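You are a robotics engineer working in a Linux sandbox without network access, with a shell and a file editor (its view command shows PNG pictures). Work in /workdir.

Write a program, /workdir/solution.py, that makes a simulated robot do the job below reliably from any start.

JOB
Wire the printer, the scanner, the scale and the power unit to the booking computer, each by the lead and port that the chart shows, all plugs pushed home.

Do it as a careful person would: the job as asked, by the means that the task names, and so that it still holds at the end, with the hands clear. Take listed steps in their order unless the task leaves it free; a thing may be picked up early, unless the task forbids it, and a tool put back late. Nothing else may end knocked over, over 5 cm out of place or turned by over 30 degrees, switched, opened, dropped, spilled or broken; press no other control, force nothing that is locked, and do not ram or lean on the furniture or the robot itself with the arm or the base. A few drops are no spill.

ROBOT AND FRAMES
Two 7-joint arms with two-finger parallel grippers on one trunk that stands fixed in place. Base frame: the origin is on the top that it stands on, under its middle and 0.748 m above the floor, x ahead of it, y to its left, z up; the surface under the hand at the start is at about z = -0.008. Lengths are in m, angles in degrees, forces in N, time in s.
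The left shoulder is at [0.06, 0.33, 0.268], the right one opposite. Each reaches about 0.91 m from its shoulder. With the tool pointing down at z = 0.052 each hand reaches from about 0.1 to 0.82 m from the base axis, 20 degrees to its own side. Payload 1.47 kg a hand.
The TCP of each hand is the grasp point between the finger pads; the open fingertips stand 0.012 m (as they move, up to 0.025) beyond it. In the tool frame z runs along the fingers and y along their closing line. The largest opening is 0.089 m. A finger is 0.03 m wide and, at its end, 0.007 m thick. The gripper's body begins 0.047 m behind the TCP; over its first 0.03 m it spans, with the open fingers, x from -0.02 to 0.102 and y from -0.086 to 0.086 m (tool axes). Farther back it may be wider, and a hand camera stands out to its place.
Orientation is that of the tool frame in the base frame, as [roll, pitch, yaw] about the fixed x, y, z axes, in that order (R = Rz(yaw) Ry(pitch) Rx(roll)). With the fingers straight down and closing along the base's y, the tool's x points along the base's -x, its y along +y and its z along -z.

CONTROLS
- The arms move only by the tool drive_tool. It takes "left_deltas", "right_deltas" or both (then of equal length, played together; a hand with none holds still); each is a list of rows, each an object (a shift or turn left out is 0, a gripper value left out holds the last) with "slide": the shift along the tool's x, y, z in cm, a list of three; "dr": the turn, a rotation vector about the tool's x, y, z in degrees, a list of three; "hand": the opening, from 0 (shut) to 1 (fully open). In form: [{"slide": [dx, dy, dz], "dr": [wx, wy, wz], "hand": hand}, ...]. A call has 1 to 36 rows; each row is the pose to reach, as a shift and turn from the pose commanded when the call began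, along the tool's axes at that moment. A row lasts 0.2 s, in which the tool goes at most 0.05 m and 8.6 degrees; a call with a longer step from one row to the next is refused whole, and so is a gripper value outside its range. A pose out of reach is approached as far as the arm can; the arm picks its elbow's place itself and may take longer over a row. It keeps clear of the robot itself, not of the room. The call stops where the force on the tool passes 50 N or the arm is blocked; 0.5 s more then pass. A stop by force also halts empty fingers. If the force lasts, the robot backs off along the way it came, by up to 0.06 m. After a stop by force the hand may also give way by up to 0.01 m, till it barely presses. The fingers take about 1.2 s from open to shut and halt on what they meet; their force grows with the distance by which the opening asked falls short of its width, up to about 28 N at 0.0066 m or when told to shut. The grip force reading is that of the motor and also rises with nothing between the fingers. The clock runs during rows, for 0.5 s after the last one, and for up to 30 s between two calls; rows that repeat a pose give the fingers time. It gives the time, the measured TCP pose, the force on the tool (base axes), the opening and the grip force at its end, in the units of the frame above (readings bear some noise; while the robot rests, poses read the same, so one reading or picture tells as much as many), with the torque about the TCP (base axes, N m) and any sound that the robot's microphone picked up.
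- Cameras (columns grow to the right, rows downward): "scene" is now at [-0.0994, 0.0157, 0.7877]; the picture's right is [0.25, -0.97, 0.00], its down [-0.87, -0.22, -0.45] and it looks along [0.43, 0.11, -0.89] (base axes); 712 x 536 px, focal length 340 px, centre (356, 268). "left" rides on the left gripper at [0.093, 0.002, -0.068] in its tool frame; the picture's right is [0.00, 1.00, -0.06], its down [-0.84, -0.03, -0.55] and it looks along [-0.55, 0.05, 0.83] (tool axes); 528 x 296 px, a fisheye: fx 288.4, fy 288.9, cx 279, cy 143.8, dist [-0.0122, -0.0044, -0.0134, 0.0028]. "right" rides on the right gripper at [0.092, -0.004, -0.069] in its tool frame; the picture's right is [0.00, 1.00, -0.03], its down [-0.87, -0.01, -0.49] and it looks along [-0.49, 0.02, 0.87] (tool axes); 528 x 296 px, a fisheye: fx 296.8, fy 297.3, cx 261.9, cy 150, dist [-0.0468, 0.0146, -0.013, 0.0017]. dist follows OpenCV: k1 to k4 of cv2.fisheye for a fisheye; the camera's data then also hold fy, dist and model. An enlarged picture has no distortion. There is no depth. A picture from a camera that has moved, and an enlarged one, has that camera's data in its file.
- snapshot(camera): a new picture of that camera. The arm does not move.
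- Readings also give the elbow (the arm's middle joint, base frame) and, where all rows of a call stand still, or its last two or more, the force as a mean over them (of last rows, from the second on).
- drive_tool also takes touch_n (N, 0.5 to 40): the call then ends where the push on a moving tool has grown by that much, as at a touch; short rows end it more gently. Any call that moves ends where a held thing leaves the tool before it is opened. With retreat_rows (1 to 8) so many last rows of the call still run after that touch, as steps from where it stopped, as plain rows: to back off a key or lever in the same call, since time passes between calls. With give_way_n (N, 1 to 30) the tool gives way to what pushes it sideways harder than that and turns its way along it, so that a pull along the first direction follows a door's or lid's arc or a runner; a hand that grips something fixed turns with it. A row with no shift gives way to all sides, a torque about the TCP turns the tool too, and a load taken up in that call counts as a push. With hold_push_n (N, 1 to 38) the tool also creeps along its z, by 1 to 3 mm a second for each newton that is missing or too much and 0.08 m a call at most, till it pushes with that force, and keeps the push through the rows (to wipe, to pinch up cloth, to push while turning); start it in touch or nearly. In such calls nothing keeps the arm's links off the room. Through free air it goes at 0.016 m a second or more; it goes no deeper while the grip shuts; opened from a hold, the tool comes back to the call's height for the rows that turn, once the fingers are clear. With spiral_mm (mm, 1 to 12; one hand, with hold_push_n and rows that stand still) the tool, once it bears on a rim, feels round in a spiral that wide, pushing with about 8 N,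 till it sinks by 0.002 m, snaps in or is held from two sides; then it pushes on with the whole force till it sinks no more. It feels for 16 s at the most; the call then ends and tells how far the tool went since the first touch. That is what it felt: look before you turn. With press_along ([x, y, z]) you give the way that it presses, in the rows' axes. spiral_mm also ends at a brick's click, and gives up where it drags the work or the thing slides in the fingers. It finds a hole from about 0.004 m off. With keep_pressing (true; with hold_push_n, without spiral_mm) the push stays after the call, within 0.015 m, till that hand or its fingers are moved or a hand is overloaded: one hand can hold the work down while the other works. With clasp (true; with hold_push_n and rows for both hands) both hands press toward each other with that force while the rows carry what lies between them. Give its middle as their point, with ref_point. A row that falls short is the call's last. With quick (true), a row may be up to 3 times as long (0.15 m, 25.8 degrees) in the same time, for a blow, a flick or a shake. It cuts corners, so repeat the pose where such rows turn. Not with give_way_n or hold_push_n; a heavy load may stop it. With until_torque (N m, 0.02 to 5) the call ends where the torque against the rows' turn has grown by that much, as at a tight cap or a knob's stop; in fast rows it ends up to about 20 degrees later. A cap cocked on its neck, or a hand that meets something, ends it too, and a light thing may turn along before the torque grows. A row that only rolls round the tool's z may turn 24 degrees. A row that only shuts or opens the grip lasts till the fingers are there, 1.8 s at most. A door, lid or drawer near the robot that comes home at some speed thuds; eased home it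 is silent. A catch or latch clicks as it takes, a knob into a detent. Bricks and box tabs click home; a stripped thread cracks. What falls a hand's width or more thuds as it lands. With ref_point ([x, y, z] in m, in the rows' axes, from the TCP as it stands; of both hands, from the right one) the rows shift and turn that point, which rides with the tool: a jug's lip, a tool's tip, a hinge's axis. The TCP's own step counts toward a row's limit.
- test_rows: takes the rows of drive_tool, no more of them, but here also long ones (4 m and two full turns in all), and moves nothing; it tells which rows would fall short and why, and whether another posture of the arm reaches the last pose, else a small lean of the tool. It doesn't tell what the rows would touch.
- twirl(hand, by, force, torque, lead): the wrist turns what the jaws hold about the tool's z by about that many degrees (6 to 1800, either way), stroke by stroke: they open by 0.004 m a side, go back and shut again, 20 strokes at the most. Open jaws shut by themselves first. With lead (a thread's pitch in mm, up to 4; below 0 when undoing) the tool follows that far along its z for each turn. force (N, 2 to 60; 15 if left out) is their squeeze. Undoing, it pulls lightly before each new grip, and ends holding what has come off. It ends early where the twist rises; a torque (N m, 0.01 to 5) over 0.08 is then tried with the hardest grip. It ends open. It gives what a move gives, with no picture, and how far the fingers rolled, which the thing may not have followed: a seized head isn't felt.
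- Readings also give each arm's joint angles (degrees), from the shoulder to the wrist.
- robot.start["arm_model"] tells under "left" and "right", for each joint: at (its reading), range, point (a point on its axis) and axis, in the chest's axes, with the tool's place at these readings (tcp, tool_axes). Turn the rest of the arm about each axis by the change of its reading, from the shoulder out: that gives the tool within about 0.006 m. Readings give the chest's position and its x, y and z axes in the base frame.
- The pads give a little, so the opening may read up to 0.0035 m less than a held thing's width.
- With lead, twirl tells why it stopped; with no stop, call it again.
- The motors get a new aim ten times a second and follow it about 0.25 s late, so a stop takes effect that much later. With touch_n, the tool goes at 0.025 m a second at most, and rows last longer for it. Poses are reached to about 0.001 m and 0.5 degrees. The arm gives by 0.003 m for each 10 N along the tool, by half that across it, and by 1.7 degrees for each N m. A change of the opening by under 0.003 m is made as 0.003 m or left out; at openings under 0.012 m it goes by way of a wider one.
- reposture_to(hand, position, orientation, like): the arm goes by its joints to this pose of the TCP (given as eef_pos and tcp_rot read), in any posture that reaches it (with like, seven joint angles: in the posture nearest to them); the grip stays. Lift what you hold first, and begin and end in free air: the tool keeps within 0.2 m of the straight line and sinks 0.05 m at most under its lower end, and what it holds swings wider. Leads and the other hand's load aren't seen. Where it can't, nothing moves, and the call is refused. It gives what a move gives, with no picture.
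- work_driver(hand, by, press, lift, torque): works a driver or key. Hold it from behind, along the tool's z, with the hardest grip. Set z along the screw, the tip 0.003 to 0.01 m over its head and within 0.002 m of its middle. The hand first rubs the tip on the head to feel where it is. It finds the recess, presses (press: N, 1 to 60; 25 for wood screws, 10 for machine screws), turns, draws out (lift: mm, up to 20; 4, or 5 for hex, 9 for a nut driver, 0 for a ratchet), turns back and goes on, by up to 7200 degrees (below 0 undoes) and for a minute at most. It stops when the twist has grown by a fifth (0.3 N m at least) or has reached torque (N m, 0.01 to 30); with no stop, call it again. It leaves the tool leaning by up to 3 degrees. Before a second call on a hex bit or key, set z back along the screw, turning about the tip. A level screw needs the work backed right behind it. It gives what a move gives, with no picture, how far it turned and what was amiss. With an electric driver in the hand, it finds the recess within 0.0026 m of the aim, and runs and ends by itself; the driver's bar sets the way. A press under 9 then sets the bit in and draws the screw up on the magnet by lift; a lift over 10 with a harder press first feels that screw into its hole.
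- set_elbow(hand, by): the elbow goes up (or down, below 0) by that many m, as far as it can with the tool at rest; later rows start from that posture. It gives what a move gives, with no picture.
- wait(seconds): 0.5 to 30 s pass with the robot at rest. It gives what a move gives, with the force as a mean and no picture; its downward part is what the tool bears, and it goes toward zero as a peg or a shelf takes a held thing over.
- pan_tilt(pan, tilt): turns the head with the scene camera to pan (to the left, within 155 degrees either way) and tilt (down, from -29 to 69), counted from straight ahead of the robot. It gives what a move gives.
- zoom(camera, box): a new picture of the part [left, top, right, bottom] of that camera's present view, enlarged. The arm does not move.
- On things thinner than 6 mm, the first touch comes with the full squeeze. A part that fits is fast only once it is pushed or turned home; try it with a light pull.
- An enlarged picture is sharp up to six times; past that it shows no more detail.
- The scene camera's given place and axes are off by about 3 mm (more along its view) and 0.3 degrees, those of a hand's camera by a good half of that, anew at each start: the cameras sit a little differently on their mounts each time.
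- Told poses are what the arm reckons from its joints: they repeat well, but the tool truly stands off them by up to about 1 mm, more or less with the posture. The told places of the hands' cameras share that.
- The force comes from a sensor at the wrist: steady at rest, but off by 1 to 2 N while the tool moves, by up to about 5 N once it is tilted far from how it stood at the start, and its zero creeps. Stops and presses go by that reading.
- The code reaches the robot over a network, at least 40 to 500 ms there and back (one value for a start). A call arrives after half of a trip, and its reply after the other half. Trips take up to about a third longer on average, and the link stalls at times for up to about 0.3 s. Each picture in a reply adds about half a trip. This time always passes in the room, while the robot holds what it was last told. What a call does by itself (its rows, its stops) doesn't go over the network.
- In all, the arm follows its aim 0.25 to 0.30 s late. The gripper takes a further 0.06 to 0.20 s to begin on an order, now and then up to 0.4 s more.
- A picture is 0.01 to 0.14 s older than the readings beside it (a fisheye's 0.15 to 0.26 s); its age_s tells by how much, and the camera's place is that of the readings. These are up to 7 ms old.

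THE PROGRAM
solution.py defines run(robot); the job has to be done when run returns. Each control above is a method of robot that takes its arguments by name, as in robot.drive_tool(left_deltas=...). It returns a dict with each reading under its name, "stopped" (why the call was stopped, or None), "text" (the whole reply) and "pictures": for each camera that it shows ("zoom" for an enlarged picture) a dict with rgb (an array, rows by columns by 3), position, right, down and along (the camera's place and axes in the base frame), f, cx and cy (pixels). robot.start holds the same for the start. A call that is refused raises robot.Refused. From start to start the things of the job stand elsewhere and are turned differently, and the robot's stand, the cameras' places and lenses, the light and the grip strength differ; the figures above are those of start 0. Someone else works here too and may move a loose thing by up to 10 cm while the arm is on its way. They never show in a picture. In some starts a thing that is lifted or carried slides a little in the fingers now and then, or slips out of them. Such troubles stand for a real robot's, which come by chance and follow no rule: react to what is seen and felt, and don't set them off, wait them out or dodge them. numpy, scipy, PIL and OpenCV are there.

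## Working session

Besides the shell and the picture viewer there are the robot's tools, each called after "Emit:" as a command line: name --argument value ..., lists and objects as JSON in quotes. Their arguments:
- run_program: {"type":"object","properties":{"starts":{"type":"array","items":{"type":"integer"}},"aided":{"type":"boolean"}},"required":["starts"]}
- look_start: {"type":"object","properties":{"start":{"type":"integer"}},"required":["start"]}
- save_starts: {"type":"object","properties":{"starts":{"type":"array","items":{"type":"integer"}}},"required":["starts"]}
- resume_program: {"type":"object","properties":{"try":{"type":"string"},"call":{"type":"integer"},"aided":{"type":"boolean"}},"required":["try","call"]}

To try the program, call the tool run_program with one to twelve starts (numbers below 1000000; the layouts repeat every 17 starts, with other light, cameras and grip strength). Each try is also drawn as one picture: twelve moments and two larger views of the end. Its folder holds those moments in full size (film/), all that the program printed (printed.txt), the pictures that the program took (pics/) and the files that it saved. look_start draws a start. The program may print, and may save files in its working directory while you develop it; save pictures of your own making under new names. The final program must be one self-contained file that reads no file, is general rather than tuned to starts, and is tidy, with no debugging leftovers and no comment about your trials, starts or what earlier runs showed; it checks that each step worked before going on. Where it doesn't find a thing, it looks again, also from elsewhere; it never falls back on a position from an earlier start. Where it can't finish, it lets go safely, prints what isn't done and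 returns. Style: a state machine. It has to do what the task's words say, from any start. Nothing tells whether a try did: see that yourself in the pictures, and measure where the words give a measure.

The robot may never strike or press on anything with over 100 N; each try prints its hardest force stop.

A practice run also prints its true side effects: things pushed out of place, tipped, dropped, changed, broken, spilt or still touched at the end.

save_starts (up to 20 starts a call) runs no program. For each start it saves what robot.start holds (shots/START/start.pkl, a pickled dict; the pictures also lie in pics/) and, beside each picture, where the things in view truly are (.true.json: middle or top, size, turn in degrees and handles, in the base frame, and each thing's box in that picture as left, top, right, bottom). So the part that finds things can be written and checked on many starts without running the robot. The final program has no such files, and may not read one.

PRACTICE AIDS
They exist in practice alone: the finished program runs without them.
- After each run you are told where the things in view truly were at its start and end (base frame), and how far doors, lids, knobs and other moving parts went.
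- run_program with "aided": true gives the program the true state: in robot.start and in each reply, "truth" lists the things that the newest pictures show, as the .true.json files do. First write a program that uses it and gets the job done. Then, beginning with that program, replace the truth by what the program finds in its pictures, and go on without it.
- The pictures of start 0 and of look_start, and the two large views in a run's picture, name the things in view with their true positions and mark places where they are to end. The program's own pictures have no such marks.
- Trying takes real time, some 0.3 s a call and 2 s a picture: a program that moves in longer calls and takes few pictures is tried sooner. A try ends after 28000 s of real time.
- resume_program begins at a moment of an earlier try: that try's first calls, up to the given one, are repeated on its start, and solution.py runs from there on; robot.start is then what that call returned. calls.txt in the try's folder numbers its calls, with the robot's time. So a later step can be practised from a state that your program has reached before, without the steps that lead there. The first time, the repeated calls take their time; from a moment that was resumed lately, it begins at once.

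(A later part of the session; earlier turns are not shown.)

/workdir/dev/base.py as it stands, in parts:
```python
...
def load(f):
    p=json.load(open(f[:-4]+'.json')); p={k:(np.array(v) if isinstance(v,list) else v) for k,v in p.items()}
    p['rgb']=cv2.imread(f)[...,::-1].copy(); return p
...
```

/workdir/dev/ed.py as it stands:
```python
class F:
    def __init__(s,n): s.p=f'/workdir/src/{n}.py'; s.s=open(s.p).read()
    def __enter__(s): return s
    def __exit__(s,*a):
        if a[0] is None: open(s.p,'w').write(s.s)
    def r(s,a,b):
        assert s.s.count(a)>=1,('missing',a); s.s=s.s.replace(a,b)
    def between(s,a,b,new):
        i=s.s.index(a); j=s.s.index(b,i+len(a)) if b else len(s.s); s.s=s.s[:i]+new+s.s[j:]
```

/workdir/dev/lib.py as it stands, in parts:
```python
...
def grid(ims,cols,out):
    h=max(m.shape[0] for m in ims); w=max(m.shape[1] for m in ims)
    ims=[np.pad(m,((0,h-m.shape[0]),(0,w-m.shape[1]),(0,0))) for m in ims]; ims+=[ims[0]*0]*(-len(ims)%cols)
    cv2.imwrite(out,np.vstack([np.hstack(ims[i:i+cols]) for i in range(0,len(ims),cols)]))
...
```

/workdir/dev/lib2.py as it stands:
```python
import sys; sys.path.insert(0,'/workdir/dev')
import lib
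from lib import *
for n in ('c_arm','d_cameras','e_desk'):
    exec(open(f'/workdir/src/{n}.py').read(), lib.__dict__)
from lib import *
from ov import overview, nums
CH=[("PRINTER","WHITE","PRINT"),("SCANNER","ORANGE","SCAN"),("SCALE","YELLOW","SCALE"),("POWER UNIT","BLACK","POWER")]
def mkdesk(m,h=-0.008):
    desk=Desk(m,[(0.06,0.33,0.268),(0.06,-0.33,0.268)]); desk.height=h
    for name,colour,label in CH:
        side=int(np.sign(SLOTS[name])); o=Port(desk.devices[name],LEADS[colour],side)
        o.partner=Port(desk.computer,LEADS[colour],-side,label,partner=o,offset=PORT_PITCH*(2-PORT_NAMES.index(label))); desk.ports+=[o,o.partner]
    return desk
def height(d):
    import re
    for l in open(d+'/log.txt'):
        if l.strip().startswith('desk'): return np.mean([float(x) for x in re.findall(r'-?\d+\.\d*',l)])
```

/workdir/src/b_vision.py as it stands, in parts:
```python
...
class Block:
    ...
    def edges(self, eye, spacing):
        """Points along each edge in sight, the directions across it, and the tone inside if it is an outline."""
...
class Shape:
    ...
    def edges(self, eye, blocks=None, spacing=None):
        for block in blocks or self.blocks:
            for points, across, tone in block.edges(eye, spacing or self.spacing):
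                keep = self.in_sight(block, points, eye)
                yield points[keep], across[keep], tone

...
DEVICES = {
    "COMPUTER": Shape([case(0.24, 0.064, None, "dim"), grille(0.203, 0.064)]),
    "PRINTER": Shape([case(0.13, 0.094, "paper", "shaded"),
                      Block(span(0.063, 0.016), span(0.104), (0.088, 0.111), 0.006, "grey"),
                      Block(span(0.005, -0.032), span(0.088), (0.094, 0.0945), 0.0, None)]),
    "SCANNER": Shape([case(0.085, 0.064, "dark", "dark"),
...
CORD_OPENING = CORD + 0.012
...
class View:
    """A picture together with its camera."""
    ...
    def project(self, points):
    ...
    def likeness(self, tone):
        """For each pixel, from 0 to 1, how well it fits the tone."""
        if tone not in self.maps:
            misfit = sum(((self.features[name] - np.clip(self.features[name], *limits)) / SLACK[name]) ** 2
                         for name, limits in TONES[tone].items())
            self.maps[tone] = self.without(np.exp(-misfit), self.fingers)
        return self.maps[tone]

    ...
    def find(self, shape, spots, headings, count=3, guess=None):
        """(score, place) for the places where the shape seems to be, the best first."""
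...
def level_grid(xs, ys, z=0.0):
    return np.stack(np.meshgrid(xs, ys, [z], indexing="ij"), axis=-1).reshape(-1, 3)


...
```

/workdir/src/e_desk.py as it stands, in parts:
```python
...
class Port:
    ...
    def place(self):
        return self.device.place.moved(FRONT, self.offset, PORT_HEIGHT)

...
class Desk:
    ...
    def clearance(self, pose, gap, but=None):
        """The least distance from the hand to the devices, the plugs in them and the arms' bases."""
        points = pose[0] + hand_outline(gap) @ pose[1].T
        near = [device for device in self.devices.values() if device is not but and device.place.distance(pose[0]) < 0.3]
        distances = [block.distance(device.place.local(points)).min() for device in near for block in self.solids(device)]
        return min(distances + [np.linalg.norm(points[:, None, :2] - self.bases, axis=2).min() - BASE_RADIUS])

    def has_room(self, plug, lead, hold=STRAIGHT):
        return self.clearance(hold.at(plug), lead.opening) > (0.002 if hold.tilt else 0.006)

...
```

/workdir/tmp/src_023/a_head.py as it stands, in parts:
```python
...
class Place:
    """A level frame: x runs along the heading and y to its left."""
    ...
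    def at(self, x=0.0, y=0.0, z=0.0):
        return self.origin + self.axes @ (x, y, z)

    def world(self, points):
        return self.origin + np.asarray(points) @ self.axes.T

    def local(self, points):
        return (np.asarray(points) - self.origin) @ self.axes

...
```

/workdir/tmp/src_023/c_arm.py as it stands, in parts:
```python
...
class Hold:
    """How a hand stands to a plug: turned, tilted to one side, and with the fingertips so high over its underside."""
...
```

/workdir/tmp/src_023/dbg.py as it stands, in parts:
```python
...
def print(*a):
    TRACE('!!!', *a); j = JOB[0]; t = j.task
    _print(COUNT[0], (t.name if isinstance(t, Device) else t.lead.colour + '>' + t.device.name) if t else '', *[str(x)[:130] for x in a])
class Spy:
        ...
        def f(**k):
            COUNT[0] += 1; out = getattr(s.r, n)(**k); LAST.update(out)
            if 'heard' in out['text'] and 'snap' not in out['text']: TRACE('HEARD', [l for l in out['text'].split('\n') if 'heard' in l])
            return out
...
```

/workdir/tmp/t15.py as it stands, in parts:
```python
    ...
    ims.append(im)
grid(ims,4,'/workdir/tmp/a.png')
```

```bash
cd /workdir && cat src/a_head.py src/d_cameras.py src/dbg.py
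```

```text
"""Wires the printer, scanner, scale and power unit to the booking computer as the chart shows."""
import itertools
from contextlib import suppress
from dataclasses import dataclass, replace
from functools import cached_property, lru_cache

import cv2
import numpy as np
from PIL import Image, ImageDraw, ImageFont
from scipy.optimize import linear_sum_assignment, minimize
from scipy.sparse.csgraph import dijkstra, minimum_spanning_tree
from scipy.spatial.transform import Rotation

# ---------------------------------------------------------------- geometry

UP = np.array([0.0, 0.0, 1.0])
FINGERS_DOWN = np.diag([-1.0, 1.0, -1.0])


class StepFailed(Exception):
    """A step did not have the effect that it should have."""


def turn(axis, degrees):
    c, s = np.cos(np.radians(degrees)), np.sin(np.radians(degrees))
    i, j = {"x": (1, 2), "y": (2, 0), "z": (0, 1)}[axis]
    matrix = np.eye(3)
    matrix[i, i], matrix[i, j], matrix[j, i], matrix[j, j] = c, -s, s, c
    return matrix


def tool(heading, lean=0.0):
    """Tool axes with the fingers down and the hand's camera looking along the heading."""
    return turn("z", heading) @ turn("y", -lean) @ FINGERS_DOWN


def wrap(degrees):
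    return (degrees + 180.0) % 360.0 - 180.0


def bearing(vector):
    return float(np.degrees(np.arctan2(vector[1], vector[0])))


def rotation_vector(matrix):
    return Rotation.from_matrix(matrix).as_rotvec(degrees=True)


def rotation_matrix(vector):
    return Rotation.from_rotvec(vector, degrees=True).as_matrix()


def poses_between(start, goal, step, turn_step):
    """Evenly spaced (position, axes) pairs after start, up to and with goal."""
    twist = rotation_vector(start[1].T @ goal[1])
    shift = goal[0] - start[0]
    count = int(np.ceil(max(np.linalg.norm(shift) / step, np.linalg.norm(twist) / turn_step, 1)))
    return [(start[0] + shift * k / count, start[1] @ rotation_matrix(twist * k / count))
            for k in range(1, count + 1)]


@dataclass(eq=False)
class Place:
    """A level frame: x runs along the heading and y to its left."""
    origin: np.ndarray
    heading: float

    @property
    def axes(self):
        return turn("z", self.heading)

    def at(self, x=0.0, y=0.0, z=0.0):
        return self.origin + self.axes @ (x, y, z)

    def world(self, points):
        return self.origin + np.asarray(points) @ self.axes.T

    def local(self, points):
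        return (np.asarray(points) - self.origin) @ self.axes

    def distance(self, point):
        return float(np.hypot(*(point - self.origin)[:2]))

    def moved(self, x=0.0, y=0.0, z=0.0, degrees=0.0):
        return Place(self.at(x, y, z), self.heading + degrees)

# ---------------------------------------------------------------- cameras

class Cameras:
    """Takes the pictures and evens out the cameras' colours and mounting errors."""

    def __init__(self, robot):
        self.robot = robot
        self.first = {name: View(picture) for name, picture in robot.start["pictures"].items()}
        head = self.first["scene"]
        self.middle = (head.eye - head.axes[:, 2] * head.eye[2] / head.axes[2, 2])[1]
        self.errors = {"left": np.zeros(3), "right": np.zeros(3)}
        self.desk_colour = None

    def enlarge(self, name, point, size):
        half, whole = np.array(size) / 2, self.first[name]
        middle = np.clip(point, half, whole.rgb.shape[1::-1] - half)
        return self.robot.zoom(camera=name, box=[int(edge) for edge in np.r_[middle - half, middle + half]])["pictures"]["zoom"]

    def overview(self, with_chart=False):
        whole = View(self.robot.snapshot(camera="scene")["pictures"]["scene"])
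        points = [(0.62, self.middle - 0.08, 0.13)] * with_chart + [(0.36, self.middle + y, 0.0) for y in (0.32, -0.44, -0.04)]
        size = np.array(whole.rgb.shape[1::-1]) / 2.8
        view = View(mosaic(whole.picture, [self.enlarge("scene", whole.project(np.array(point)), size) for point in points], 3))
        view.desk_colour = usual_colour(view.flatten((0.32, self.middle, 0.0), *np.eye(3)[:2], 0.14, 0.8, 0.005))
        pixels = view.rgb[::4, ::4].reshape(-1, 3)
        white = pixels[(pixels.mean(axis=1) > 1.15 * view.desk_colour.mean()) & (pixels.max(axis=1) < 250)
                       & (pixels.min(axis=1) > 0.7 * pixels.max(axis=1))]
        if len(white):
            view.balance = OFF_WHITE / np.median(white / white[:, 1:2], axis=0)
        self.desk_colour = view.desk_colour * view.balance
        return view

    def close_up(self, arm, point=None, size=280):
        """What the hand's camera sees: all of it, or a square of that many pixels round a point."""
        position, axes = arm.pose
        if point is None:
            picture = self.robot.snapshot(camera=arm.side)["pictures"][arm.side]
        else:
            as_at_first = arm.first_pose[0] + arm.first_pose[1] @ axes.T @ (point - position)
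            picture = self.enlarge(arm.side, self.first[arm.side].project(as_at_first), (size, size))
        view = View({**picture, "position": np.array(picture["position"]) + axes @ self.errors[arm.side]})
        view.fingers = [position + finger_corners(arm.gap, side) @ axes.T for side in (1, -1)]
        desk = level_grid(np.arange(0.1, 0.39, 0.01), self.middle + np.arange(-0.6, 0.45, 0.01))
        desk = desk[view.shows(desk)]
        view.desk_colour = usual_colour(view.sample(view.rgb, desk[None]) if len(desk) > 100 else view.rgb)
        view.balance = self.desk_colour / view.desk_colour * view.desk_colour[1] / self.desk_colour[1]
        return view

    def calibrate(self, arm):
        """Corrects the place of the hand's camera by where it sees the shut fingers against the bare desk."""
        position, axes = arm.pose
        corner = position + axes @ (FINGER_HALF_WIDTH, 0.0, FINGERTIP)
        view, pitch = self.close_up(arm, corner, 120), 0.0001
        light = np.log(view.flatten(corner, axes[:, 1], -axes[:, 2], 0.04, 0.04, pitch).mean(axis=2) + 6)
        model = np.pad(np.zeros((50, 140), np.float32), ((0, 20), (20, 20)), constant_values=1)
        _, fit, _, (column, row) = cv2.minMaxLoc(cv2.matchTemplate(light, model, cv2.TM_CCOEFF_NORMED))
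        error = -pitch * np.array([0, column + 90 - 200, row + 50 - 200])
        sight = axes.T @ (corner - view.eye)
        TRACE("calibrate", arm.side, round(fit, 2), (error * 1000).round(1))
        SAVE("calib", view, arm.pose)
        if fit > 0.5 and np.linalg.norm(error) < 0.008:
            self.errors[arm.side] += error - sight * (error @ sight) / (sight @ sight)


import pickle, time
VERBOSE = False
LOGF = open('log.txt', 'w'); COUNT = [0]; JOB = [None]; LAST = {}
np.set_printoptions(suppress=True, legacy='1.25')
def TRACE(*a): LOGF.write('   ' + ' '.join(map(str, a)) + '\n'); LOGF.flush()
_print = print
def print(*a):
    TRACE('!!!', *a); j = JOB[0]; t = j.task
    _print(COUNT[0], (t.name if isinstance(t, Device) else t.lead.colour + '>' + t.device.name) if t else '', *[str(x)[:130] for x in a])
class Spy:
    def __init__(s, r):
        s.r = r; s.start = dict(r.start); s.Refused = r.Refused
        if len(s.start['pictures']) < 3: s.start['pictures'] = {c: r.snapshot(camera=c)['pictures'][c] for c in ('scene', 'left', 'right')}
    def __getattr__(s, n):
        def f(**k):
            COUNT[0] += 1; out = getattr(s.r, n)(**k); LAST.update(out)
            if 'heard' in out['text'] and 'snap' not in out['text']: TRACE('HEARD', [l for l in out['text'].split('\n') if 'heard' in l])
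            return out
        return f
def STATE(job, state):
    JOB[0] = job; t = job.task
    LOGF.write(f"{COUNT[0]} t{LAST.get('time_s', 0):.0f} {state.__name__} {(t.name if isinstance(t, Device) else t.lead.colour + '>' + t.device.name) if t and state.__name__ != 'choose' else ''}\n")
PUSHF = open('push.txt', 'w')
def PUSHLOG(job, mouth, force):
    a = job.arm; PUSHF.write(f"{COUNT[0]} {(mouth.local(a.position)*1e3).round(1)} F{force.round(1)} M{(a.read('moment')@mouth.axes).round(2)} r{(rotation_vector(a.pose[1]@tool(mouth.heading).T)@mouth.axes).round(1)}\n"); PUSHF.flush()
def ABORT(job, state): return state and state.__name__ == 'choose' and (job.setbacks > 10 or COUNT[0] > 1400)
def SAVE(name, view, *extra):
    pickle.dump((view.picture, view.desk_colour, view.balance, extra, LAST.get('truth')), open(f'{COUNT[0]:04d}_{name}.pkl', 'wb'))
def TRUTH(job):
    c = [t for t in LAST.get('truth') or [] if t['name'] == job.task.lead.colour.lower() + ' plug']
    if not c: return ''
    t = min(c, key=lambda t: np.linalg.norm(job.plug.origin - t['centre']))
    e = job.plug.local(t['centre']) * 1000 - ((job.task.lead.tip * 1000 - 10) / 2, 0, job.task.lead.height * 500 + 1); a = wrap(t['yaw'] + 90 - job.plug.heading)
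    return f"T{e.round(1)} {a:.1f} {t.get('tilt')}" if np.abs(e).max() > 2.5 or abs(a) > 3 else ''
def DEBUG(arm, goal):
    r = arm.reply
    ex = [l for l in r['text'].split('\n') if not l.startswith(('left_','right_','chest','head','time','left joints','right joints','stops so far')) and l != r['stopped'] and 'snap' not in l]
    if VERBOSE or ex or (r['stopped'] and 'as much as was asked' not in r['stopped']):
        TRACE(' ', COUNT[0], arm.side[0], np.round(goal[0]*1000,1).tolist(), 'e', np.round((arm.position-goal[0])*1000,1).tolist(), 'F', arm.force.tolist(), arm.gap, (r['stopped'] or '')[:100], ex or '')
```

```bash
cd /workdir && cat src/b_vision.py
```

```text
# ---------------------------------------------------------------- what the things look like

# Each tone is a range of some of these logarithms: light (brightness against the desk's), red and blue (against
# green), tint (their distance from the desk's), above and below (a narrow thing's brightness against what lies
# round it), stripes (fine contrast).
SLACK = {"light": 0.13, "red": 0.06, "blue": 0.06, "tint": 0.05, "above": 0.06, "below": 0.10, "stripes": 0.015}
TONES = {
    "desk": {"light": (-0.70, 0.18), "tint": (0.0, 0.07)},
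    "pale": {"light": (0.10, 2.0), "red": (-0.08, 0.10), "blue": (-0.20, 0.02)},
    "paper": {"light": (-0.30, 2.0), "red": (-0.06, 0.10), "blue": (-0.22, -0.02)},
    "shaded": {"light": (-0.60, 0.40), "red": (-0.10, 0.08), "blue": (-0.18, 0.02)},
    "grey": {"light": (-0.65, -0.08), "red": (-0.12, 0.02), "blue": (-0.06, 0.07)},
    "display": {"light": (-0.35, 0.20), "red": (-0.20, -0.06), "blue": (-0.30, -0.12)},
    "slate": {"light": (-3.0, -0.15), "red": (-0.30, 0.05), "blue": (-0.10, 0.20)},
    "dim": {"light": (-3.0, -0.38), "red": (-0.25, 0.10), "blue": (-0.14, 0.13)},
    "dark": {"light": (-3.0, -0.55), "red": (-0.25, 0.10), "blue": (-0.14, 0.13)},
    "blue": {"light": (-1.9, -0.30), "red": (-0.60, -0.12), "blue": (0.20, 0.70)},
    "red": {"light": (-2.3, -0.30), "red": (0.35, 4.0), "blue": (-0.50, 0.80)},
    "grille": {"light": (-1.5, -0.05), "stripes": (0.045, 1.0)},
    "WHITE": {"light": (-0.10, 2.0), "red": (-0.08, 0.10), "blue": (-0.18, 0.04), "above": (0.22, 9.0)},
    "BLACK": {"light": (-3.0, -0.35), "red": (-0.25, 0.15), "blue": (-0.18, 0.18), "below": (0.45, 9.0)},
    "ORANGE": {"light": (-1.0, 1.0), "red": (0.36, 2.0), "blue": (-4.0, -0.30)},
    "YELLOW": {"light": (-1.0, 1.0), "red": (-0.05, 0.26), "blue": (-4.0, -0.45)},
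}
OFF_WHITE = np.array([0.985, 1.0, 0.965])


@dataclass
class Block:
    """A box with rounded edges, in its thing's frame. Its tones are those of its top and its sides."""
    x: tuple
    y: tuple
    z: tuple
    radius: float
    top: str
    side: str = None
    lean: float = 0.0
    outlined: bool = True

    def __post_init__(self):
        bounds = np.array([self.x, self.y, self.z], float)
        self.axes = turn("y", self.lean)
        self.middle, self.half = self.axes @ bounds.mean(axis=1), np.diff(bounds)[:, 0] / 2

    def own(self, points):
        return (points - self.middle) @ self.axes

    def distance(self, points):
        return np.linalg.norm(np.maximum(np.abs(self.own(points)) - self.half, 0), axis=1)

    def corners(self, margin):
        return self.middle + np.array(list(itertools.product((1, -1), repeat=3))) * (self.half + margin) @ self.axes.T

    def hides(self, points, eye):
        points, eye = self.own(points), self.own(eye)
        rays, half = eye - points + 1e-12, self.half - 0.35 * self.radius
        first, second = (-half - points) / rays, (half - points) / rays
        enter, leave = np.minimum(first, second).max(axis=1), np.maximum(first, second).min(axis=1)
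        return (enter < leave) & (leave > 1e-4)

    def faces(self, eye, spacing):
        """A tone and a grid of points for each face that looks toward the eye."""
        sight = self.own(eye) / np.linalg.norm(self.own(eye))
        spreads = [np.linspace(-1, 1, max(int(half / spacing), 4)) * max(half - 0.7 * spacing, 0.7 * half) for half in self.half]
        for axis, tone in enumerate((self.side, self.side, self.top)):
            if tone and abs(sight[axis]) > 0.25 and np.delete(self.half, axis).min() > 0.002:
                grid = itertools.product(*spreads[:axis], [np.sign(sight[axis]) * self.half[axis]], *spreads[axis + 1:])
                yield tone, self.middle + np.array(list(grid)) @ self.axes.T

    def edges(self, eye, spacing):
        """Points along each edge in sight, the directions across it, and the tone inside if it is an outline."""
        eye, core = self.own(eye), np.maximum(self.half - self.radius, 0)
        for (i, j), signs in itertools.product(((0, 1), (0, 2), (1, 2)), itertools.product((1, -1), repeat=2)):
            along = 3 - i - j
            seen = [axis for axis, sign in zip((i, j), signs) if sign * eye[axis] > self.half[axis]]
            count = int(2 * core[along] / spacing)
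            if not (self.outlined and seen and count):
                continue
            outward = np.zeros(3)
            outward[[i, j]] = signs
            points = outward * core + np.outer((np.arange(count) + 0.5) / count * 2 - 1, np.eye(3)[along] * core)
            across = np.cross(np.eye(3)[along], eye - points)
            across *= np.where(across @ outward < 0, -1, 1)[:, None] / np.linalg.norm(across, axis=1)[:, None]
            points = points + self.radius * (across if len(seen) == 1 else outward / np.sqrt(2))
            tone = None if len(seen) == 2 else self.top if seen == [2] else self.side
            yield self.middle + points @ self.axes.T, across @ self.axes.T, tone


@dataclass
class Shape:
    """Blocks on the desk. x runs from a device's front to its back, and from a plug's cord to its tip."""
    blocks: list
    spacing: float = 0.008
    ground: str = None

    def in_sight(self, block, points, eye):
        hidden = [other.hides(points, eye) for other in self.blocks if other.radius and other is not block]
        return ~np.any(hidden + [np.zeros(len(points), bool)], axis=0)

    def edges(self, eye, blocks=None, spacing=None):
        for block in blocks or self.blocks:
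            for points, across, tone in block.edges(eye, spacing or self.spacing):
                keep = self.in_sight(block, points, eye)
                yield points[keep], across[keep], tone

    def patches(self, eye):
        """Groups of (tone, points): one that should not show the tones, round the outline, then one for each block."""
        toned = [block for block in self.blocks if block.top or block.side]
        groups = [[(tone, (points + self.spacing * across)[::2]) for points, across, tone in self.edges(eye, toned) if tone]]
        groups += [[(tone, points[self.in_sight(block, points, eye)]) for tone, points in block.faces(eye, self.spacing)] for block in toned]
        if self.ground:
            groups += [[(self.ground, (points + 1.5 * self.spacing * across)[np.sign(across[:, 1].round(2)) == side])
                        for points, across, tone in self.edges(eye, toned) if tone] for side in (1, -1)]
        return [[(tone, points) for tone, points in group if len(points)] for group in groups]


def span(width, middle=0.0):
    return middle - width / 2, middle + width / 2


DEPTH = 0.11
FRONT = -DEPTH / 2
PORT_HEIGHT = 0.036


def case(width, height, top, side):
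    return Block(span(DEPTH), span(width), (0.004, height), 0.003, top, side)


def grille(width, height):
    return Block(span(0.06, 0.006), span(width), (height, height + 0.0005), 0.0, "grille")


DEVICES = {
    "COMPUTER": Shape([case(0.24, 0.064, None, "dim"), grille(0.203, 0.064)]),
    "PRINTER": Shape([case(0.13, 0.094, "paper", "shaded"),
                      Block(span(0.063, 0.016), span(0.104), (0.088, 0.111), 0.006, "grey"),
                      Block(span(0.005, -0.032), span(0.088), (0.094, 0.0945), 0.0, None)]),
    "SCANNER": Shape([case(0.085, 0.064, "dark", "dark"),
                      Block(span(0.046, 0.030), span(0.072), (0.110, 0.166), 0.008, "dark", "dark"),
                      Block((0.006, 0.007), span(0.055), (0.116, 0.157), 0.0, None, "red")]),
    "SCALE": Shape([case(0.14, 0.064, "pale", "shaded"),
                    Block(span(0.070, 0.016), span(0.133), (0.066, 0.071), 0.0, "dark"),
                    Block(span(0.020, -0.038), span(0.060), (0.064, 0.0645), 0.0, "display")]),
    "POWER UNIT": Shape([case(0.08, 0.070, "blue", "blue"), grille(0.043, 0.070)]),
}
PORT_NAMES = ("PRINT", "SPARE", "SCAN", "SCALE", "POWER")
PORT_PITCH = 0.046
BODY = 0.028
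CORD = 0.0045
CORD_OPENING = CORD + 0.012


@dataclass
class Lead:
    """The sizes of a lead's plugs and of the ports that take them."""
    colour: str
    width: float
    height: float
    tip: float
    tip_size: tuple
    port: tuple
    round_port: bool = False

    @property
    def opening(self):
        return self.width + 0.009

    @property
    def diagonal(self):
        return np.hypot(self.width, self.height)

    def roll(self, gap):
        """How far a plug is rolled over between fingers that hold it by its edges at this gap."""
        return bearing((self.width, self.height)) - np.degrees(np.arccos(min(gap / self.diagonal, 1.0)))

    @cached_property
    def plug(self):
        level, colour, (tip_width, tip_height) = self.height / 2, self.colour, self.tip_size
        return Shape([Block(span(BODY), span(self.width), (0.0, self.height), 0.002, colour, colour),
                      Block((-0.034, -BODY / 2), span(0.0055), span(0.0055, level), 0.002, colour),
                      Block((BODY / 2, BODY / 2 + self.tip), span(tip_width), span(tip_height, level), 0.0, None)],
                     0.004, "desk")

    @cached_property
    def cord(self):
        return Shape([Block(span(0.03), span(CORD), (0.0, CORD), 0.002, self.colour, self.colour)], 0.005, "desk")


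LEADS = {lead.colour: lead for lead in (
    Lead("WHITE", 0.018, 0.011, 0.009, (0.012, 0.0045), (0.0144, 0.0067)),
    Lead("ORANGE", 0.018, 0.011, 0.009, (0.012, 0.0045), (0.0144, 0.0067)),
    Lead("YELLOW", 0.017, 0.014, 0.013, (0.0117, 0.008), (0.014, 0.0104)),
    Lead("BLACK", 0.013, 0.013, 0.010, (0.005, 0.005), (0.0077, 0.0077), True))}

CHART_LEAN = 30.0
CHART = Shape([Block((0.0, 0.003), span(0.42), (0.05, 0.306), 0.0, None, None, CHART_LEAN),
               Block((-0.0005, 0.0), (-0.06, 0.21), (0.05, 0.306), 0.0, None, "paper", CHART_LEAN, False),
               Block((-0.0005, 0.0), (-0.202, -0.072), (0.045, 0.263), 0.0, None, "slate", CHART_LEAN)], 0.01)
CHART_ROWS = 0.206 - 0.0463 * np.arange(4)


# ---------------------------------------------------------------- pictures

def usual_colour(rgb):
    """The colour that most of these pixels are near to."""
    pixels = rgb.reshape(-1, 3)
    pixels = np.log(pixels[::max(len(pixels) // 3000, 1)] + 8.0)
    tones = np.c_[pixels.mean(axis=1) / 0.2, (pixels[:, 0] - pixels[:, 1]) / 0.035, (pixels[:, 2] - pixels[:, 1]) / 0.035]
    near = np.abs(tones[::15, None] - tones).max(axis=2) < 1
    return np.exp(np.median(pixels[near[near.sum(axis=1).argmax()]], axis=0)) - 8.0


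class View:
    """A picture together with its camera."""

    def __init__(self, picture):
        self.picture = picture
        self.rgb = np.asarray(picture["rgb"], np.float32)
        self.eye = np.array(picture["position"], float)
        self.axes = np.array([picture["right"], picture["down"], picture["along"]], float).T
        self.scale = picture["f"] * abs(self.axes[2, 2]) / self.eye[2]
        self.desk_colour, self.balance = None, np.ones(3)
        self.fingers = []
        self.maps = {}

    def project(self, points):
        camera = self.picture
        x, y, z = np.moveaxis((points - self.eye) @ self.axes, -1, 0)
        if camera.get("model") == "fisheye":
            radius = np.hypot(x, y) + 1e-9
            angle = np.arctan2(radius, z)
            scale = angle * np.polyval([*camera["dist"][::-1], 1.0], angle ** 2) / radius
        else:
            scale = 1 / np.maximum(z, 1e-3)
        return camera["cx"] + camera["f"] * x * scale, camera["cy"] + camera.get("fy", camera["f"]) * y * scale

    def shows(self, points):
        column, row = self.project(points)
        return (column > 2) & (row > 2) & (column < self.rgb.shape[1] - 2) & (row < self.rgb.shape[0] - 2)

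    def sample(self, image, points, border=cv2.BORDER_REPLICATE):
        column, row = (np.float32(value - 0.5) for value in self.project(points))
        return cv2.remap(image, column, row, cv2.INTER_LINEAR, borderMode=border)

    def blurred(self, image, point, size):
        """The image, smoothed over a length in metres at the point."""
        pixels = size * self.picture["f"] / np.linalg.norm(point - self.eye)
        return cv2.GaussianBlur(image, (0, 0), max(pixels, 0.5))

    def flatten(self, middle, right, up, width, height, pitch):
        """A rectangle in space as it looks from straight in front."""
        across, upward = np.meshgrid(np.arange(pitch - width, width, 2 * pitch) / 2, np.arange(height - pitch, -height, -2 * pitch) / 2)
        return self.sample(self.blurred(self.rgb, middle, 0.4 * pitch), middle + across[..., None] * right + upward[..., None] * up)

    def without(self, image, solids):
        """The image with zeros where any of the convex solids, each given by its corners, would show."""
        image = np.array(image, np.float32)
        for corners in solids:
            cv2.fillConvexPoly(image, cv2.convexHull(np.int32(np.c_[self.project(corners)])), 0)
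        return image

    def square(self, size):
        """A square of pixels that covers about that size on the desk."""
        return np.ones((int(size * self.scale / 2) * 2 + 1,) * 2, np.uint8)

    @cached_property
    def features(self):
        rgb = cv2.GaussianBlur(self.rgb, (0, 0), 0.6)
        logs, desk = (np.log(np.float32(colour) * np.float32(self.balance) + 4) for colour in (rgb, self.desk_colour))
        red, blue = logs[..., 0] - logs[..., 1], logs[..., 2] - logs[..., 1]
        light = np.log((rgb.mean(axis=2) + 1) / np.float32(self.desk_colour.mean()))
        contrast = cv2.GaussianBlur(np.abs(light - cv2.GaussianBlur(light, (0, 0), 0.002 * self.scale)), (0, 0), 0.0025 * self.scale)
        return {"light": light, "red": red, "blue": blue, "tint": np.hypot(red - desk[0] + desk[1], blue - desk[2] + desk[1]),
                "above": cv2.morphologyEx(light, cv2.MORPH_TOPHAT, self.square(0.03)),
                "below": cv2.morphologyEx(light, cv2.MORPH_BLACKHAT, self.square(0.03)),
                "stripes": cv2.morphologyEx(contrast, cv2.MORPH_OPEN, self.square(0.02))}

    def likeness(self, tone):
        """For each pixel, from 0 to 1, how well it fits the tone."""
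        if tone not in self.maps:
            misfit = sum(((self.features[name] - np.clip(self.features[name], *limits)) / SLACK[name]) ** 2
                         for name, limits in TONES[tone].items())
            self.maps[tone] = self.without(np.exp(-misfit), self.fingers)
        return self.maps[tone]

    def strands(self, colours):
        """For each pixel, from 0 to 1, how much it looks like a lead of one of the colours."""
        return np.minimum(np.max([self.likeness(colour) for colour in colours], axis=0), 1 - self.likeness("desk"))

    def tone_fit(self, shape, place, shifts):
        """How well the shape's tones are there, and end at its outline, for each shift of the place."""
        shares = []
        for group in shape.patches(place.local(self.eye)):
            found = [self.sample(self.likeness(tone), place.world(points) + shifts[:, None], cv2.BORDER_CONSTANT)
                     for tone, points in group]
            shares.append(np.hstack(found).mean(axis=1) if found else np.full(len(shifts), 0.1))
        return (1 - 0.8 * shares[0]) * np.prod(np.add(shares[1:], 0.003), axis=0) ** 0.5

    def edge_fit(self, shape, place, reach, width):
        """Moves the place by up to about reach till the shape's edges lie on the picture's. Gives it with their strength."""
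        image = self.blurred(np.sqrt(self.rgb / self.desk_colour.mean()).astype(np.float32),
                             place.world(shape.blocks[0].middle), 0.7 * width)
        points, across, _ = zip(*shape.edges(place.local(self.eye), spacing=min(shape.spacing, 3 * width)))
        points, across = np.vstack(points), np.vstack(across) * width
        shown = self.shows(place.world(points))
        if shown.mean() < 0.4:
            return place, 0.0
        pairs = np.stack([points + across, points - across])[:, shown]
        lever = np.radians(np.hypot(*shape.blocks[0].half[:2]))

        def strength(shifts, arc):
            turned = Place(place.origin, place.heading + arc / lever).world(pairs)
            outer, inner = (self.sample(image, side + shifts[:, None]) for side in turned)
            step = np.linalg.norm(outer - inner, axis=2)
            return (step / (step + 0.15)).mean(axis=1, dtype=float)

        steps = np.arange(-round(reach / width), round(reach / width) + 1) * width
        shifts = level_grid(steps, steps)
        table = np.array([strength(shifts, arc) for arc in steps])
        arc, shift = np.unravel_index(table.argmax(), table.shape)
        start = np.array([*shifts[shift, :2], steps[arc]])
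        best = minimize(lambda v: -strength(np.array([[v[0], v[1], 0.0]]), v[2])[0], start, method="Nelder-Mead",
                        options={"initial_simplex": start + 0.5 * width * np.eye(4, 3), "xatol": width / 20, "fatol": 1e-3})
        return Place(place.origin + (*best.x[:2], 0.0), place.heading + best.x[2] / lever), -best.fun

    def candidates(self, shape, spots, headings, count, least_fit=0.15):
        """The best places for the shape by its tones, among the spots and headings."""
        best = np.zeros((len(spots), 2))
        sectors = np.round(np.arctan2(*(spots - self.eye).T[1::-1]) / 0.3)
        for sector, heading in itertools.product(np.unique(sectors), headings):
            inside = np.flatnonzero(sectors == sector)
            middle = spots[inside].mean(axis=0)
            fit = self.tone_fit(shape, Place(middle, heading), spots[inside] - middle)
            better = fit > best[inside, 0]
            best[inside[better]] = np.c_[fit, np.full(len(fit), heading)][better]
        for _ in range(count):
            if not len(spots) or best[:, 0].max() < least_fit:
                return
            index = best[:, 0].argmax()
            yield Place(spots[index], best[index, 1])
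            best[np.linalg.norm(spots - spots[index], axis=1) < 3 * shape.spacing, 0] = 0

    def refine(self, shape, place):
        """(score, place) for the best fit of the shape near a place."""
        place, _ = self.edge_fit(shape, place, 1.2 * shape.spacing, 0.4 * shape.spacing)
        place, edges = self.edge_fit(shape, place, 0.25 * shape.spacing, 0.25 * shape.spacing)
        return edges * self.tone_fit(shape, place, np.zeros((1, 3)))[0], place

    def find(self, shape, spots, headings, count=3, guess=None):
        """(score, place) for the places where the shape seems to be, the best first."""
        steps = np.arange(-8, 9) * shape.spacing / 2
        near, turns = level_grid(steps, steps), np.arange(-9, 10, 3)
        places = [next(self.candidates(shape, place.world(near), place.heading + turns, 1), place)
                  for place in self.candidates(shape, spots, headings, count)]
        found = sorted((self.refine(shape, place) for place in places + [guess] if place), key=lambda item: -item[0])
        return [(score, place) for rank, (score, place) in enumerate(found)
                if all(place.distance(better.origin) > 0.03 for _, better in found[:rank])]

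    def best(self, shape, spots, headings, least_score, guess=None):
        found = self.find(shape, spots, headings, guess=guess)
        return found[0][1] if found and found[0][0] > least_score else None


def mosaic(whole, parts, enlargement):
    """One sharp picture from a pinhole camera's whole view and enlarged parts of it."""
    picture = {**whole, **{key: whole[key] * enlargement for key in ("f", "cx", "cy")}}
    rgb = cv2.resize(whole["rgb"], None, fx=enlargement, fy=enlargement, interpolation=cv2.INTER_CUBIC).astype(np.float32)
    for part in parts:
        scale = picture["f"] / part["f"]
        matrix = np.array([[scale, 0, picture["cx"] - 0.5 - scale * (part["cx"] - 0.5)],
                           [0, scale, picture["cy"] - 0.5 - scale * (part["cy"] - 0.5)]])
        rows, columns = (np.minimum(np.minimum(np.arange(n), np.arange(n)[::-1]) / 25, 1) for n in part["rgb"].shape[:2])
        weight, sharp = (cv2.warpAffine(np.float32(image), matrix, rgb.shape[1::-1], flags=cv2.INTER_CUBIC)
                         for image in (np.outer(rows, columns), part["rgb"]))
        rgb += weight[..., None] * (sharp - rgb)
    return {**picture, "rgb": np.clip(rgb, 0, 255)}


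def level_grid(xs, ys, z=0.0):
    return np.stack(np.meshgrid(xs, ys, [z], indexing="ij"), axis=-1).reshape(-1, 3)


def word_fit(patch, word, heights):
    """How much some part of the patch looks like the word, in letters that are so many pixels high."""
    sheet = Image.new("L", (600, 100))
    ImageDraw.Draw(sheet).text((20, 20), word, 255, ImageFont.load_default(60), stroke_width=1)
    left, top, right, bottom = sheet.getbbox()
    printed = np.float32(sheet.crop((left - 8, top - 6, right + 8, bottom + 6)))
    grey = cv2.GaussianBlur(patch.mean(axis=2), (0, 0), 1.0)
    fits = [0.0]
    for height, stretch in itertools.product(heights, np.arange(0.92, 1.15, 0.03)):
        scale = height / (bottom - top)
        model = cv2.GaussianBlur(cv2.resize(printed, None, fx=scale * stretch, fy=scale, interpolation=cv2.INTER_AREA), (0, 0), 1.0)
        if np.less_equal(model.shape, grey.shape).all():
            fits.append(np.abs(cv2.matchTemplate(np.diff(grey), np.diff(model), cv2.TM_CCOEFF_NORMED)).max())
    return max(fits)


def read_words(patches, words, heights):
    """Which of the words stands in each patch, if each is used once at most."""
    fits = np.array([[word_fit(patch, word, heights) for word in words] for patch in patches])
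    rows, columns = linear_sum_assignment(fits, maximize=True)
    TRACE("words", fits[rows, columns].round(2))
    if np.sum(fits[rows, columns] >= np.maximum(fits.max(axis=1), 0.62)) < min(len(patches), len(words) - 1):
        raise StepFailed("the writing could not be read")
    return [words[column] for column in columns]


def read_chart(view, place):
    """(device, colour of the lead, port of the computer) for each row of the chart."""
    right, up = -place.axes[:, 1], (place.axes @ turn("y", CHART_LEAN))[:, 2]

    def column(words, middle, rise, heights):
        patches = [view.flatten(place.origin + middle * right + (row + rise) * up, right, up, 0.15, 0.055, 0.001) for row in CHART_ROWS]
        return read_words(patches, words, heights)

    return list(zip(column(list(DEVICES)[1:], -0.133, 0.002, range(11, 20)), column(list(LEADS), 0.0, 0.012, range(12, 17)),
                    column(PORT_NAMES, 0.137, -0.002, range(16, 22))))


def port_fit(view, port, lead, reach):
    """How strongly the rim of the lead's port shows, for shifts of its place along the front. Gives both."""
    half = np.array(lead.port) / 2 - 0.0006
    if lead.round_port:
        across = np.array([(np.cos(angle), np.sin(angle)) for angle in np.radians(np.arange(-41, 319, 360 / 40))])
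        rim = across * half
    else:
        across = np.repeat([(1, 0), (0, 1), (-1, 0), (0, -1)], 10, axis=0)
        rim = (across + across[:, ::-1] * np.tile(np.linspace(-0.85, 0.85, 10), 4)[:, None]) * half
    shifts = level_grid(*(np.arange(-limit, limit + 1e-6, 0.0002) for limit in reach))[:, [2, 0, 1]]
    light = view.blurred(np.log(view.rgb.mean(axis=2) + 6), port.origin, 0.0002)
    on_rim, in_hole = (view.sample(light, port.world(np.insert(rim + offset * across, 0, 0, axis=1) + shifts[:, None]))
                       for offset in (0.0003, -0.0006))
    sides = np.tanh((on_rim - in_hole) / 0.3).reshape(len(shifts), 4, -1).mean(axis=2)
    return (sides.mean(axis=1) + sides.min(axis=1)) / 2, shifts


def find_port(view, port, lead, reach):
    """The shift from the supposed place of a port to the real one, in its own axes."""
    fits, shifts = port_fit(view, port, lead, reach)
    TRACE("port", round(fits.max(), 2), (shifts[fits.argmax()] * 1000).round(1))
    if fits.max() < 0.3:
        raise StepFailed("a port is not where it should be")
    return shifts[fits > 0.95 * fits.max()].mean(axis=0)
```

```bash
cd /workdir && cat > tmp/e.py <<'E'
import sys; sys.path.insert(0,'/workdir/dev')
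from ed import F
with F('e_desk') as f:
    f.r("(self.place, 0.02)\n","(self.place, 0.03)\n")
    f.r("""        self.row = None
        self.view = None
""","""        self.row = None                  # the computer's place, along whose y the devices stand
        self.view = None                 # the head's last overview
        self.sight_error = np.zeros(3)   # from where the head sees a thing to where the hands find it
""")
    f.r("if score < 0.22 or not device.done:","if score < 0.22 or not device.seen:")
    f.r("device.place, device.seen = place, None","device.place, device.seen = Place(place.origin + self.sight_error, place.heading), None")
    f.r("""                device.seen = device.seen or place
""","""                device.seen = device.seen or place
        if self.computer.seen:
            self.sight_error = self.computer.place.origin - self.computer.seen.origin
        view.eye += self.sight_error
""")
    f.r("gaps * (gaps < 0.1)","gaps * (gaps < 0.14)")
with F('f_job') as f:
    f.r("if desk.has_room(piece, lead, Hold(degrees))][:4]","if desk.clearance(Hold(degrees).at(piece), CORD_OPENING) > 0.006][:4]")
E
python tmp/e.py; grep -n "SCANNER" -A12 runs/024_start29/log.txt | sed -n 1,70p | cut -c1-220
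```

```text
31:125 t209 lift_device SCANNER
32-   begin left 0 0.03 [ 54.   8. -11. 100.   2.  72.  48.]
33-   look [ 51.4 104.7] -1.6
34:   !!! lift_device: the SCANNER is not in the fingers
35:138 t232 recover SCANNER
36-138 t232 choose 
37:145 t237 lift_device SCANNER
38-   begin left 0 0.03 [ 54.   8. -10. 100.   2.  72.  48.]
39-   look [ 50.6 102.7] 0.6
40:   !!! lift_device: the SCANNER is not in the fingers
41:155 t260 recover SCANNER
42-155 t260 choose 
43:162 t265 lift_device SCANNER
44-   begin left 0 0.03 [ 54.   8. -11. 100.   2.  72.  48.]
45-   look [ 51.2 102.5] 1.8
46:   !!! lift_device: the SCANNER is not in the fingers
47:172 t288 recover SCANNER
48-172 t288 choose 
49:179 t293 lift_device SCANNER
50-   begin left 0 0.03 [ 54.   8. -10. 100.   2.  72.  48.]
51-   look [-2.   4.5] 0.7
52:197 t329 seat_device SCANNER
53-   begin left 0 0.02 [  58.    9.  -13.  100.    2.   72. -132.]
54-   look [2. 1.] -0.3
55-   press 2.6:0/0/-0 3.3:4/1/2 3.4:8/0/1 3.5:12/1/2 3.6:17/2/3 3.6:21/2/3 3.6:25/2/4
56:   seated SCANNER [  0.6 193.5   0. ] 3.28
57:215 t357 find_ports SCANNER
58-   port 0.92 [ 0.   0.4 -1.6]
59-217 t359 seat_device PRINTER
60-   begin left 0 0.0 [  34.   -4.    1.  115.    0.   70. -138.]
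61-   look [-5.3  3.8] -0.3
62-   press 1.7:0/-0/0 2.2:5/0/2 2.1:10/-0/2 2.1:17/1/6 5.4:15/4/3 5.8:18/2/3 5.7:22/2/3 5.7:27/1/3
63-   seated PRINTER [  0.2 326.9   0. ] 3.28
64-236 t386 find_ports PRINTER
65-   port 0.98 [ 0.   0.6 -1.6]
66-238 t388 lift_device POWER UNIT
67-   begin right 0 0.16 [-65.   9.  29. 100.  -5.  72. -84.]
68-   look [1.4 3. ] 0.1
69-259 t425 seat_device POWER UNIT
--
106:418 t679 approach_plug ORANGE>SCANNER
107-   begin left 0 0.0 [ 54. -13.  -6. 124.  -1.  69. -30.]
108-   plug 0.64 [4. 2.] 0 
109:422 t692 fetch_plug ORANGE>SCANNER
110-   ahead -21 tips 1.3
111:443 t731 aim_plug ORANGE>SCANNER
112-   out 5.6
113-   port 1.0 [ 0.  -0.4 -0. ]
114:448 t737 push_plug ORANGE>SCANNER
115-   push -2.0:-0 -0.4:0 0.2:1 0.8:3 0.8:7 2.2:5 2.4:8 2.6:10 3.9:10 4.0:11 4.3:13 4.5:14 5.2:16 8.8:11* 8.9:14* 8.9:16* 8.9:18* 8.9:20* [ 1.1 -0.2]
116-   in at 0.0 0.0
117:468 t763 release_plug ORANGE>SCANNER
118-471 t768 choose 
119-   options WP0.5/0.41 WC14.3/0.00 OC14.2/0.54 YC15.2/0.37 BC14.5/0.32
120-478 t774 approach_plug WHITE>PRINTER
121-   begin left 0 0.01 [ 58. -18.  -5. 129.  -2.  70. -78.]
122-   plug 0.64 [-1.  5.] 0 
123-482 t787 fetch_plug WHITE>PRINTER
124-   ahead 0.0 tips 1.9
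125-500 t818 aim_plug WHITE>PRINTER
126-   out 5.4
127-   port 0.99 [ 0.  -0.4  0.4]
128-505 t824 push_plug WHITE>PRINTER
129-   push -2.4:-0 -1.1:-0 0.2:1 1.2:4 1.5:6 1.8:7 2.2:10 2.6:12 2.6:14 3.6:14 4.0:17 4.0:19 4.6:21 4.8:23 8.8:17* 8.9:20* [1. 0.]
```

```bash
cd /workdir && ls runs/024_start29 | head -30; grep -n "stopped\|force" runs/024_start29/log.txt | cut -c1-250; cat > tmp/t17.py <<'E'
import sys,pickle; sys.path.insert(0,'/workdir/dev')
from lib2 import *
ims=[]
for f in sys.argv[1:]:
    pic,dc,bal,(name,o,h),truth=pickle.load(open(f,'rb'))
    v=View(pic); v.desk_colour=dc; v.balance=bal
    g=Place(o,h); steps=np.arange(-0.1,0.101,0.01); sh=DEVICES[name]
    found=v.find(sh,g.world(level_grid(steps,steps)),h+np.arange(-24,25,12),guess=g)
    print(f,[(round(s,2),(g.local(p.origin)[:2]*1000).round()) for s,p in found])
    im=v.rgb.astype(np.uint8)[...,::-1].copy()
    for (s,p),c in zip(found,[(0,0,255),(0,255,0),(255,0,0)]):
        for pts,_,_ in sh.edges(p.local(v.eye)):
            for u,w in zip(*v.project(p.world(pts))): cv2.circle(im,(int(u),int(w)),1,c,-1)
    ims+=[im,cv2.cvtColor(np.uint8(255*v.likeness('red')),cv2.COLOR_GRAY2BGR)]
grid(ims,2,'/workdir/tmp/a.png')
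E
python tmp/t17.py runs/024_start29/01[3-8]*_device.pkl
```

```text
0012_calib.pkl
0021_calib.pkl
0033_device.pkl
0110_device.pkl
0132_device.pkl
0149_device.pkl
0166_device.pkl
0183_device.pkl
0203_device.pkl
0223_device.pkl
0245_device.pkl
0265_device.pkl
0294_plug.pkl
0305_held.pkl
0320_aim.pkl
0362_plug.pkl
0371_held.pkl
0386_aim.pkl
0422_plug.pkl
0433_held.pkl
0448_aim.pkl
0482_plug.pkl
0491_held.pkl
0505_aim.pkl
0537_search.pkl
0579_cord.pkl
0608_plug.pkl
0617_held.pkl
0631_aim.pkl
0667_plug.pkl
15:     53 r [440.8, -248.5, 59.8] e [-23.0, -3.1, -13.6] F [-0.6, -0.1, -0.5] 0.0 stopped in row 1 (right hand): the force on the tool passed its limit at 56 N (the readings are from 
17:     77 r [444.3, -323.7, 50.7] e [-22.4, -0.4, -7.7] F [-0.3, -0.3, -0.4] 0.0 stopped in row 4 (right hand): the force on the tool passed its limit at 59 N (the readings are from 
runs/024_start29/0132_device.pkl [(np.float64(0.09), array([ 52., 103.])), (np.float64(0.09), array([-1.,  5.])), (np.float64(0.04), array([ 58., -55.]))]
runs/024_start29/0149_device.pkl [(np.float64(0.09), array([ 52., 104.])), (np.float64(0.09), array([-1.,  5.])), (np.float64(0.04), array([ 53., -34.]))]
runs/024_start29/0166_device.pkl [(np.float64(0.09), array([ 52., 104.])), (np.float64(0.09), array([-1.,  5.])), (np.float64(0.05), array([ 54., -34.]))]
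runs/024_start29/0183_device.pkl [(np.float64(0.09), array([-2.,  5.])), (np.float64(0.09), array([ 52., 105.])), (np.float64(0.04), array([ 54., -34.]))]
```

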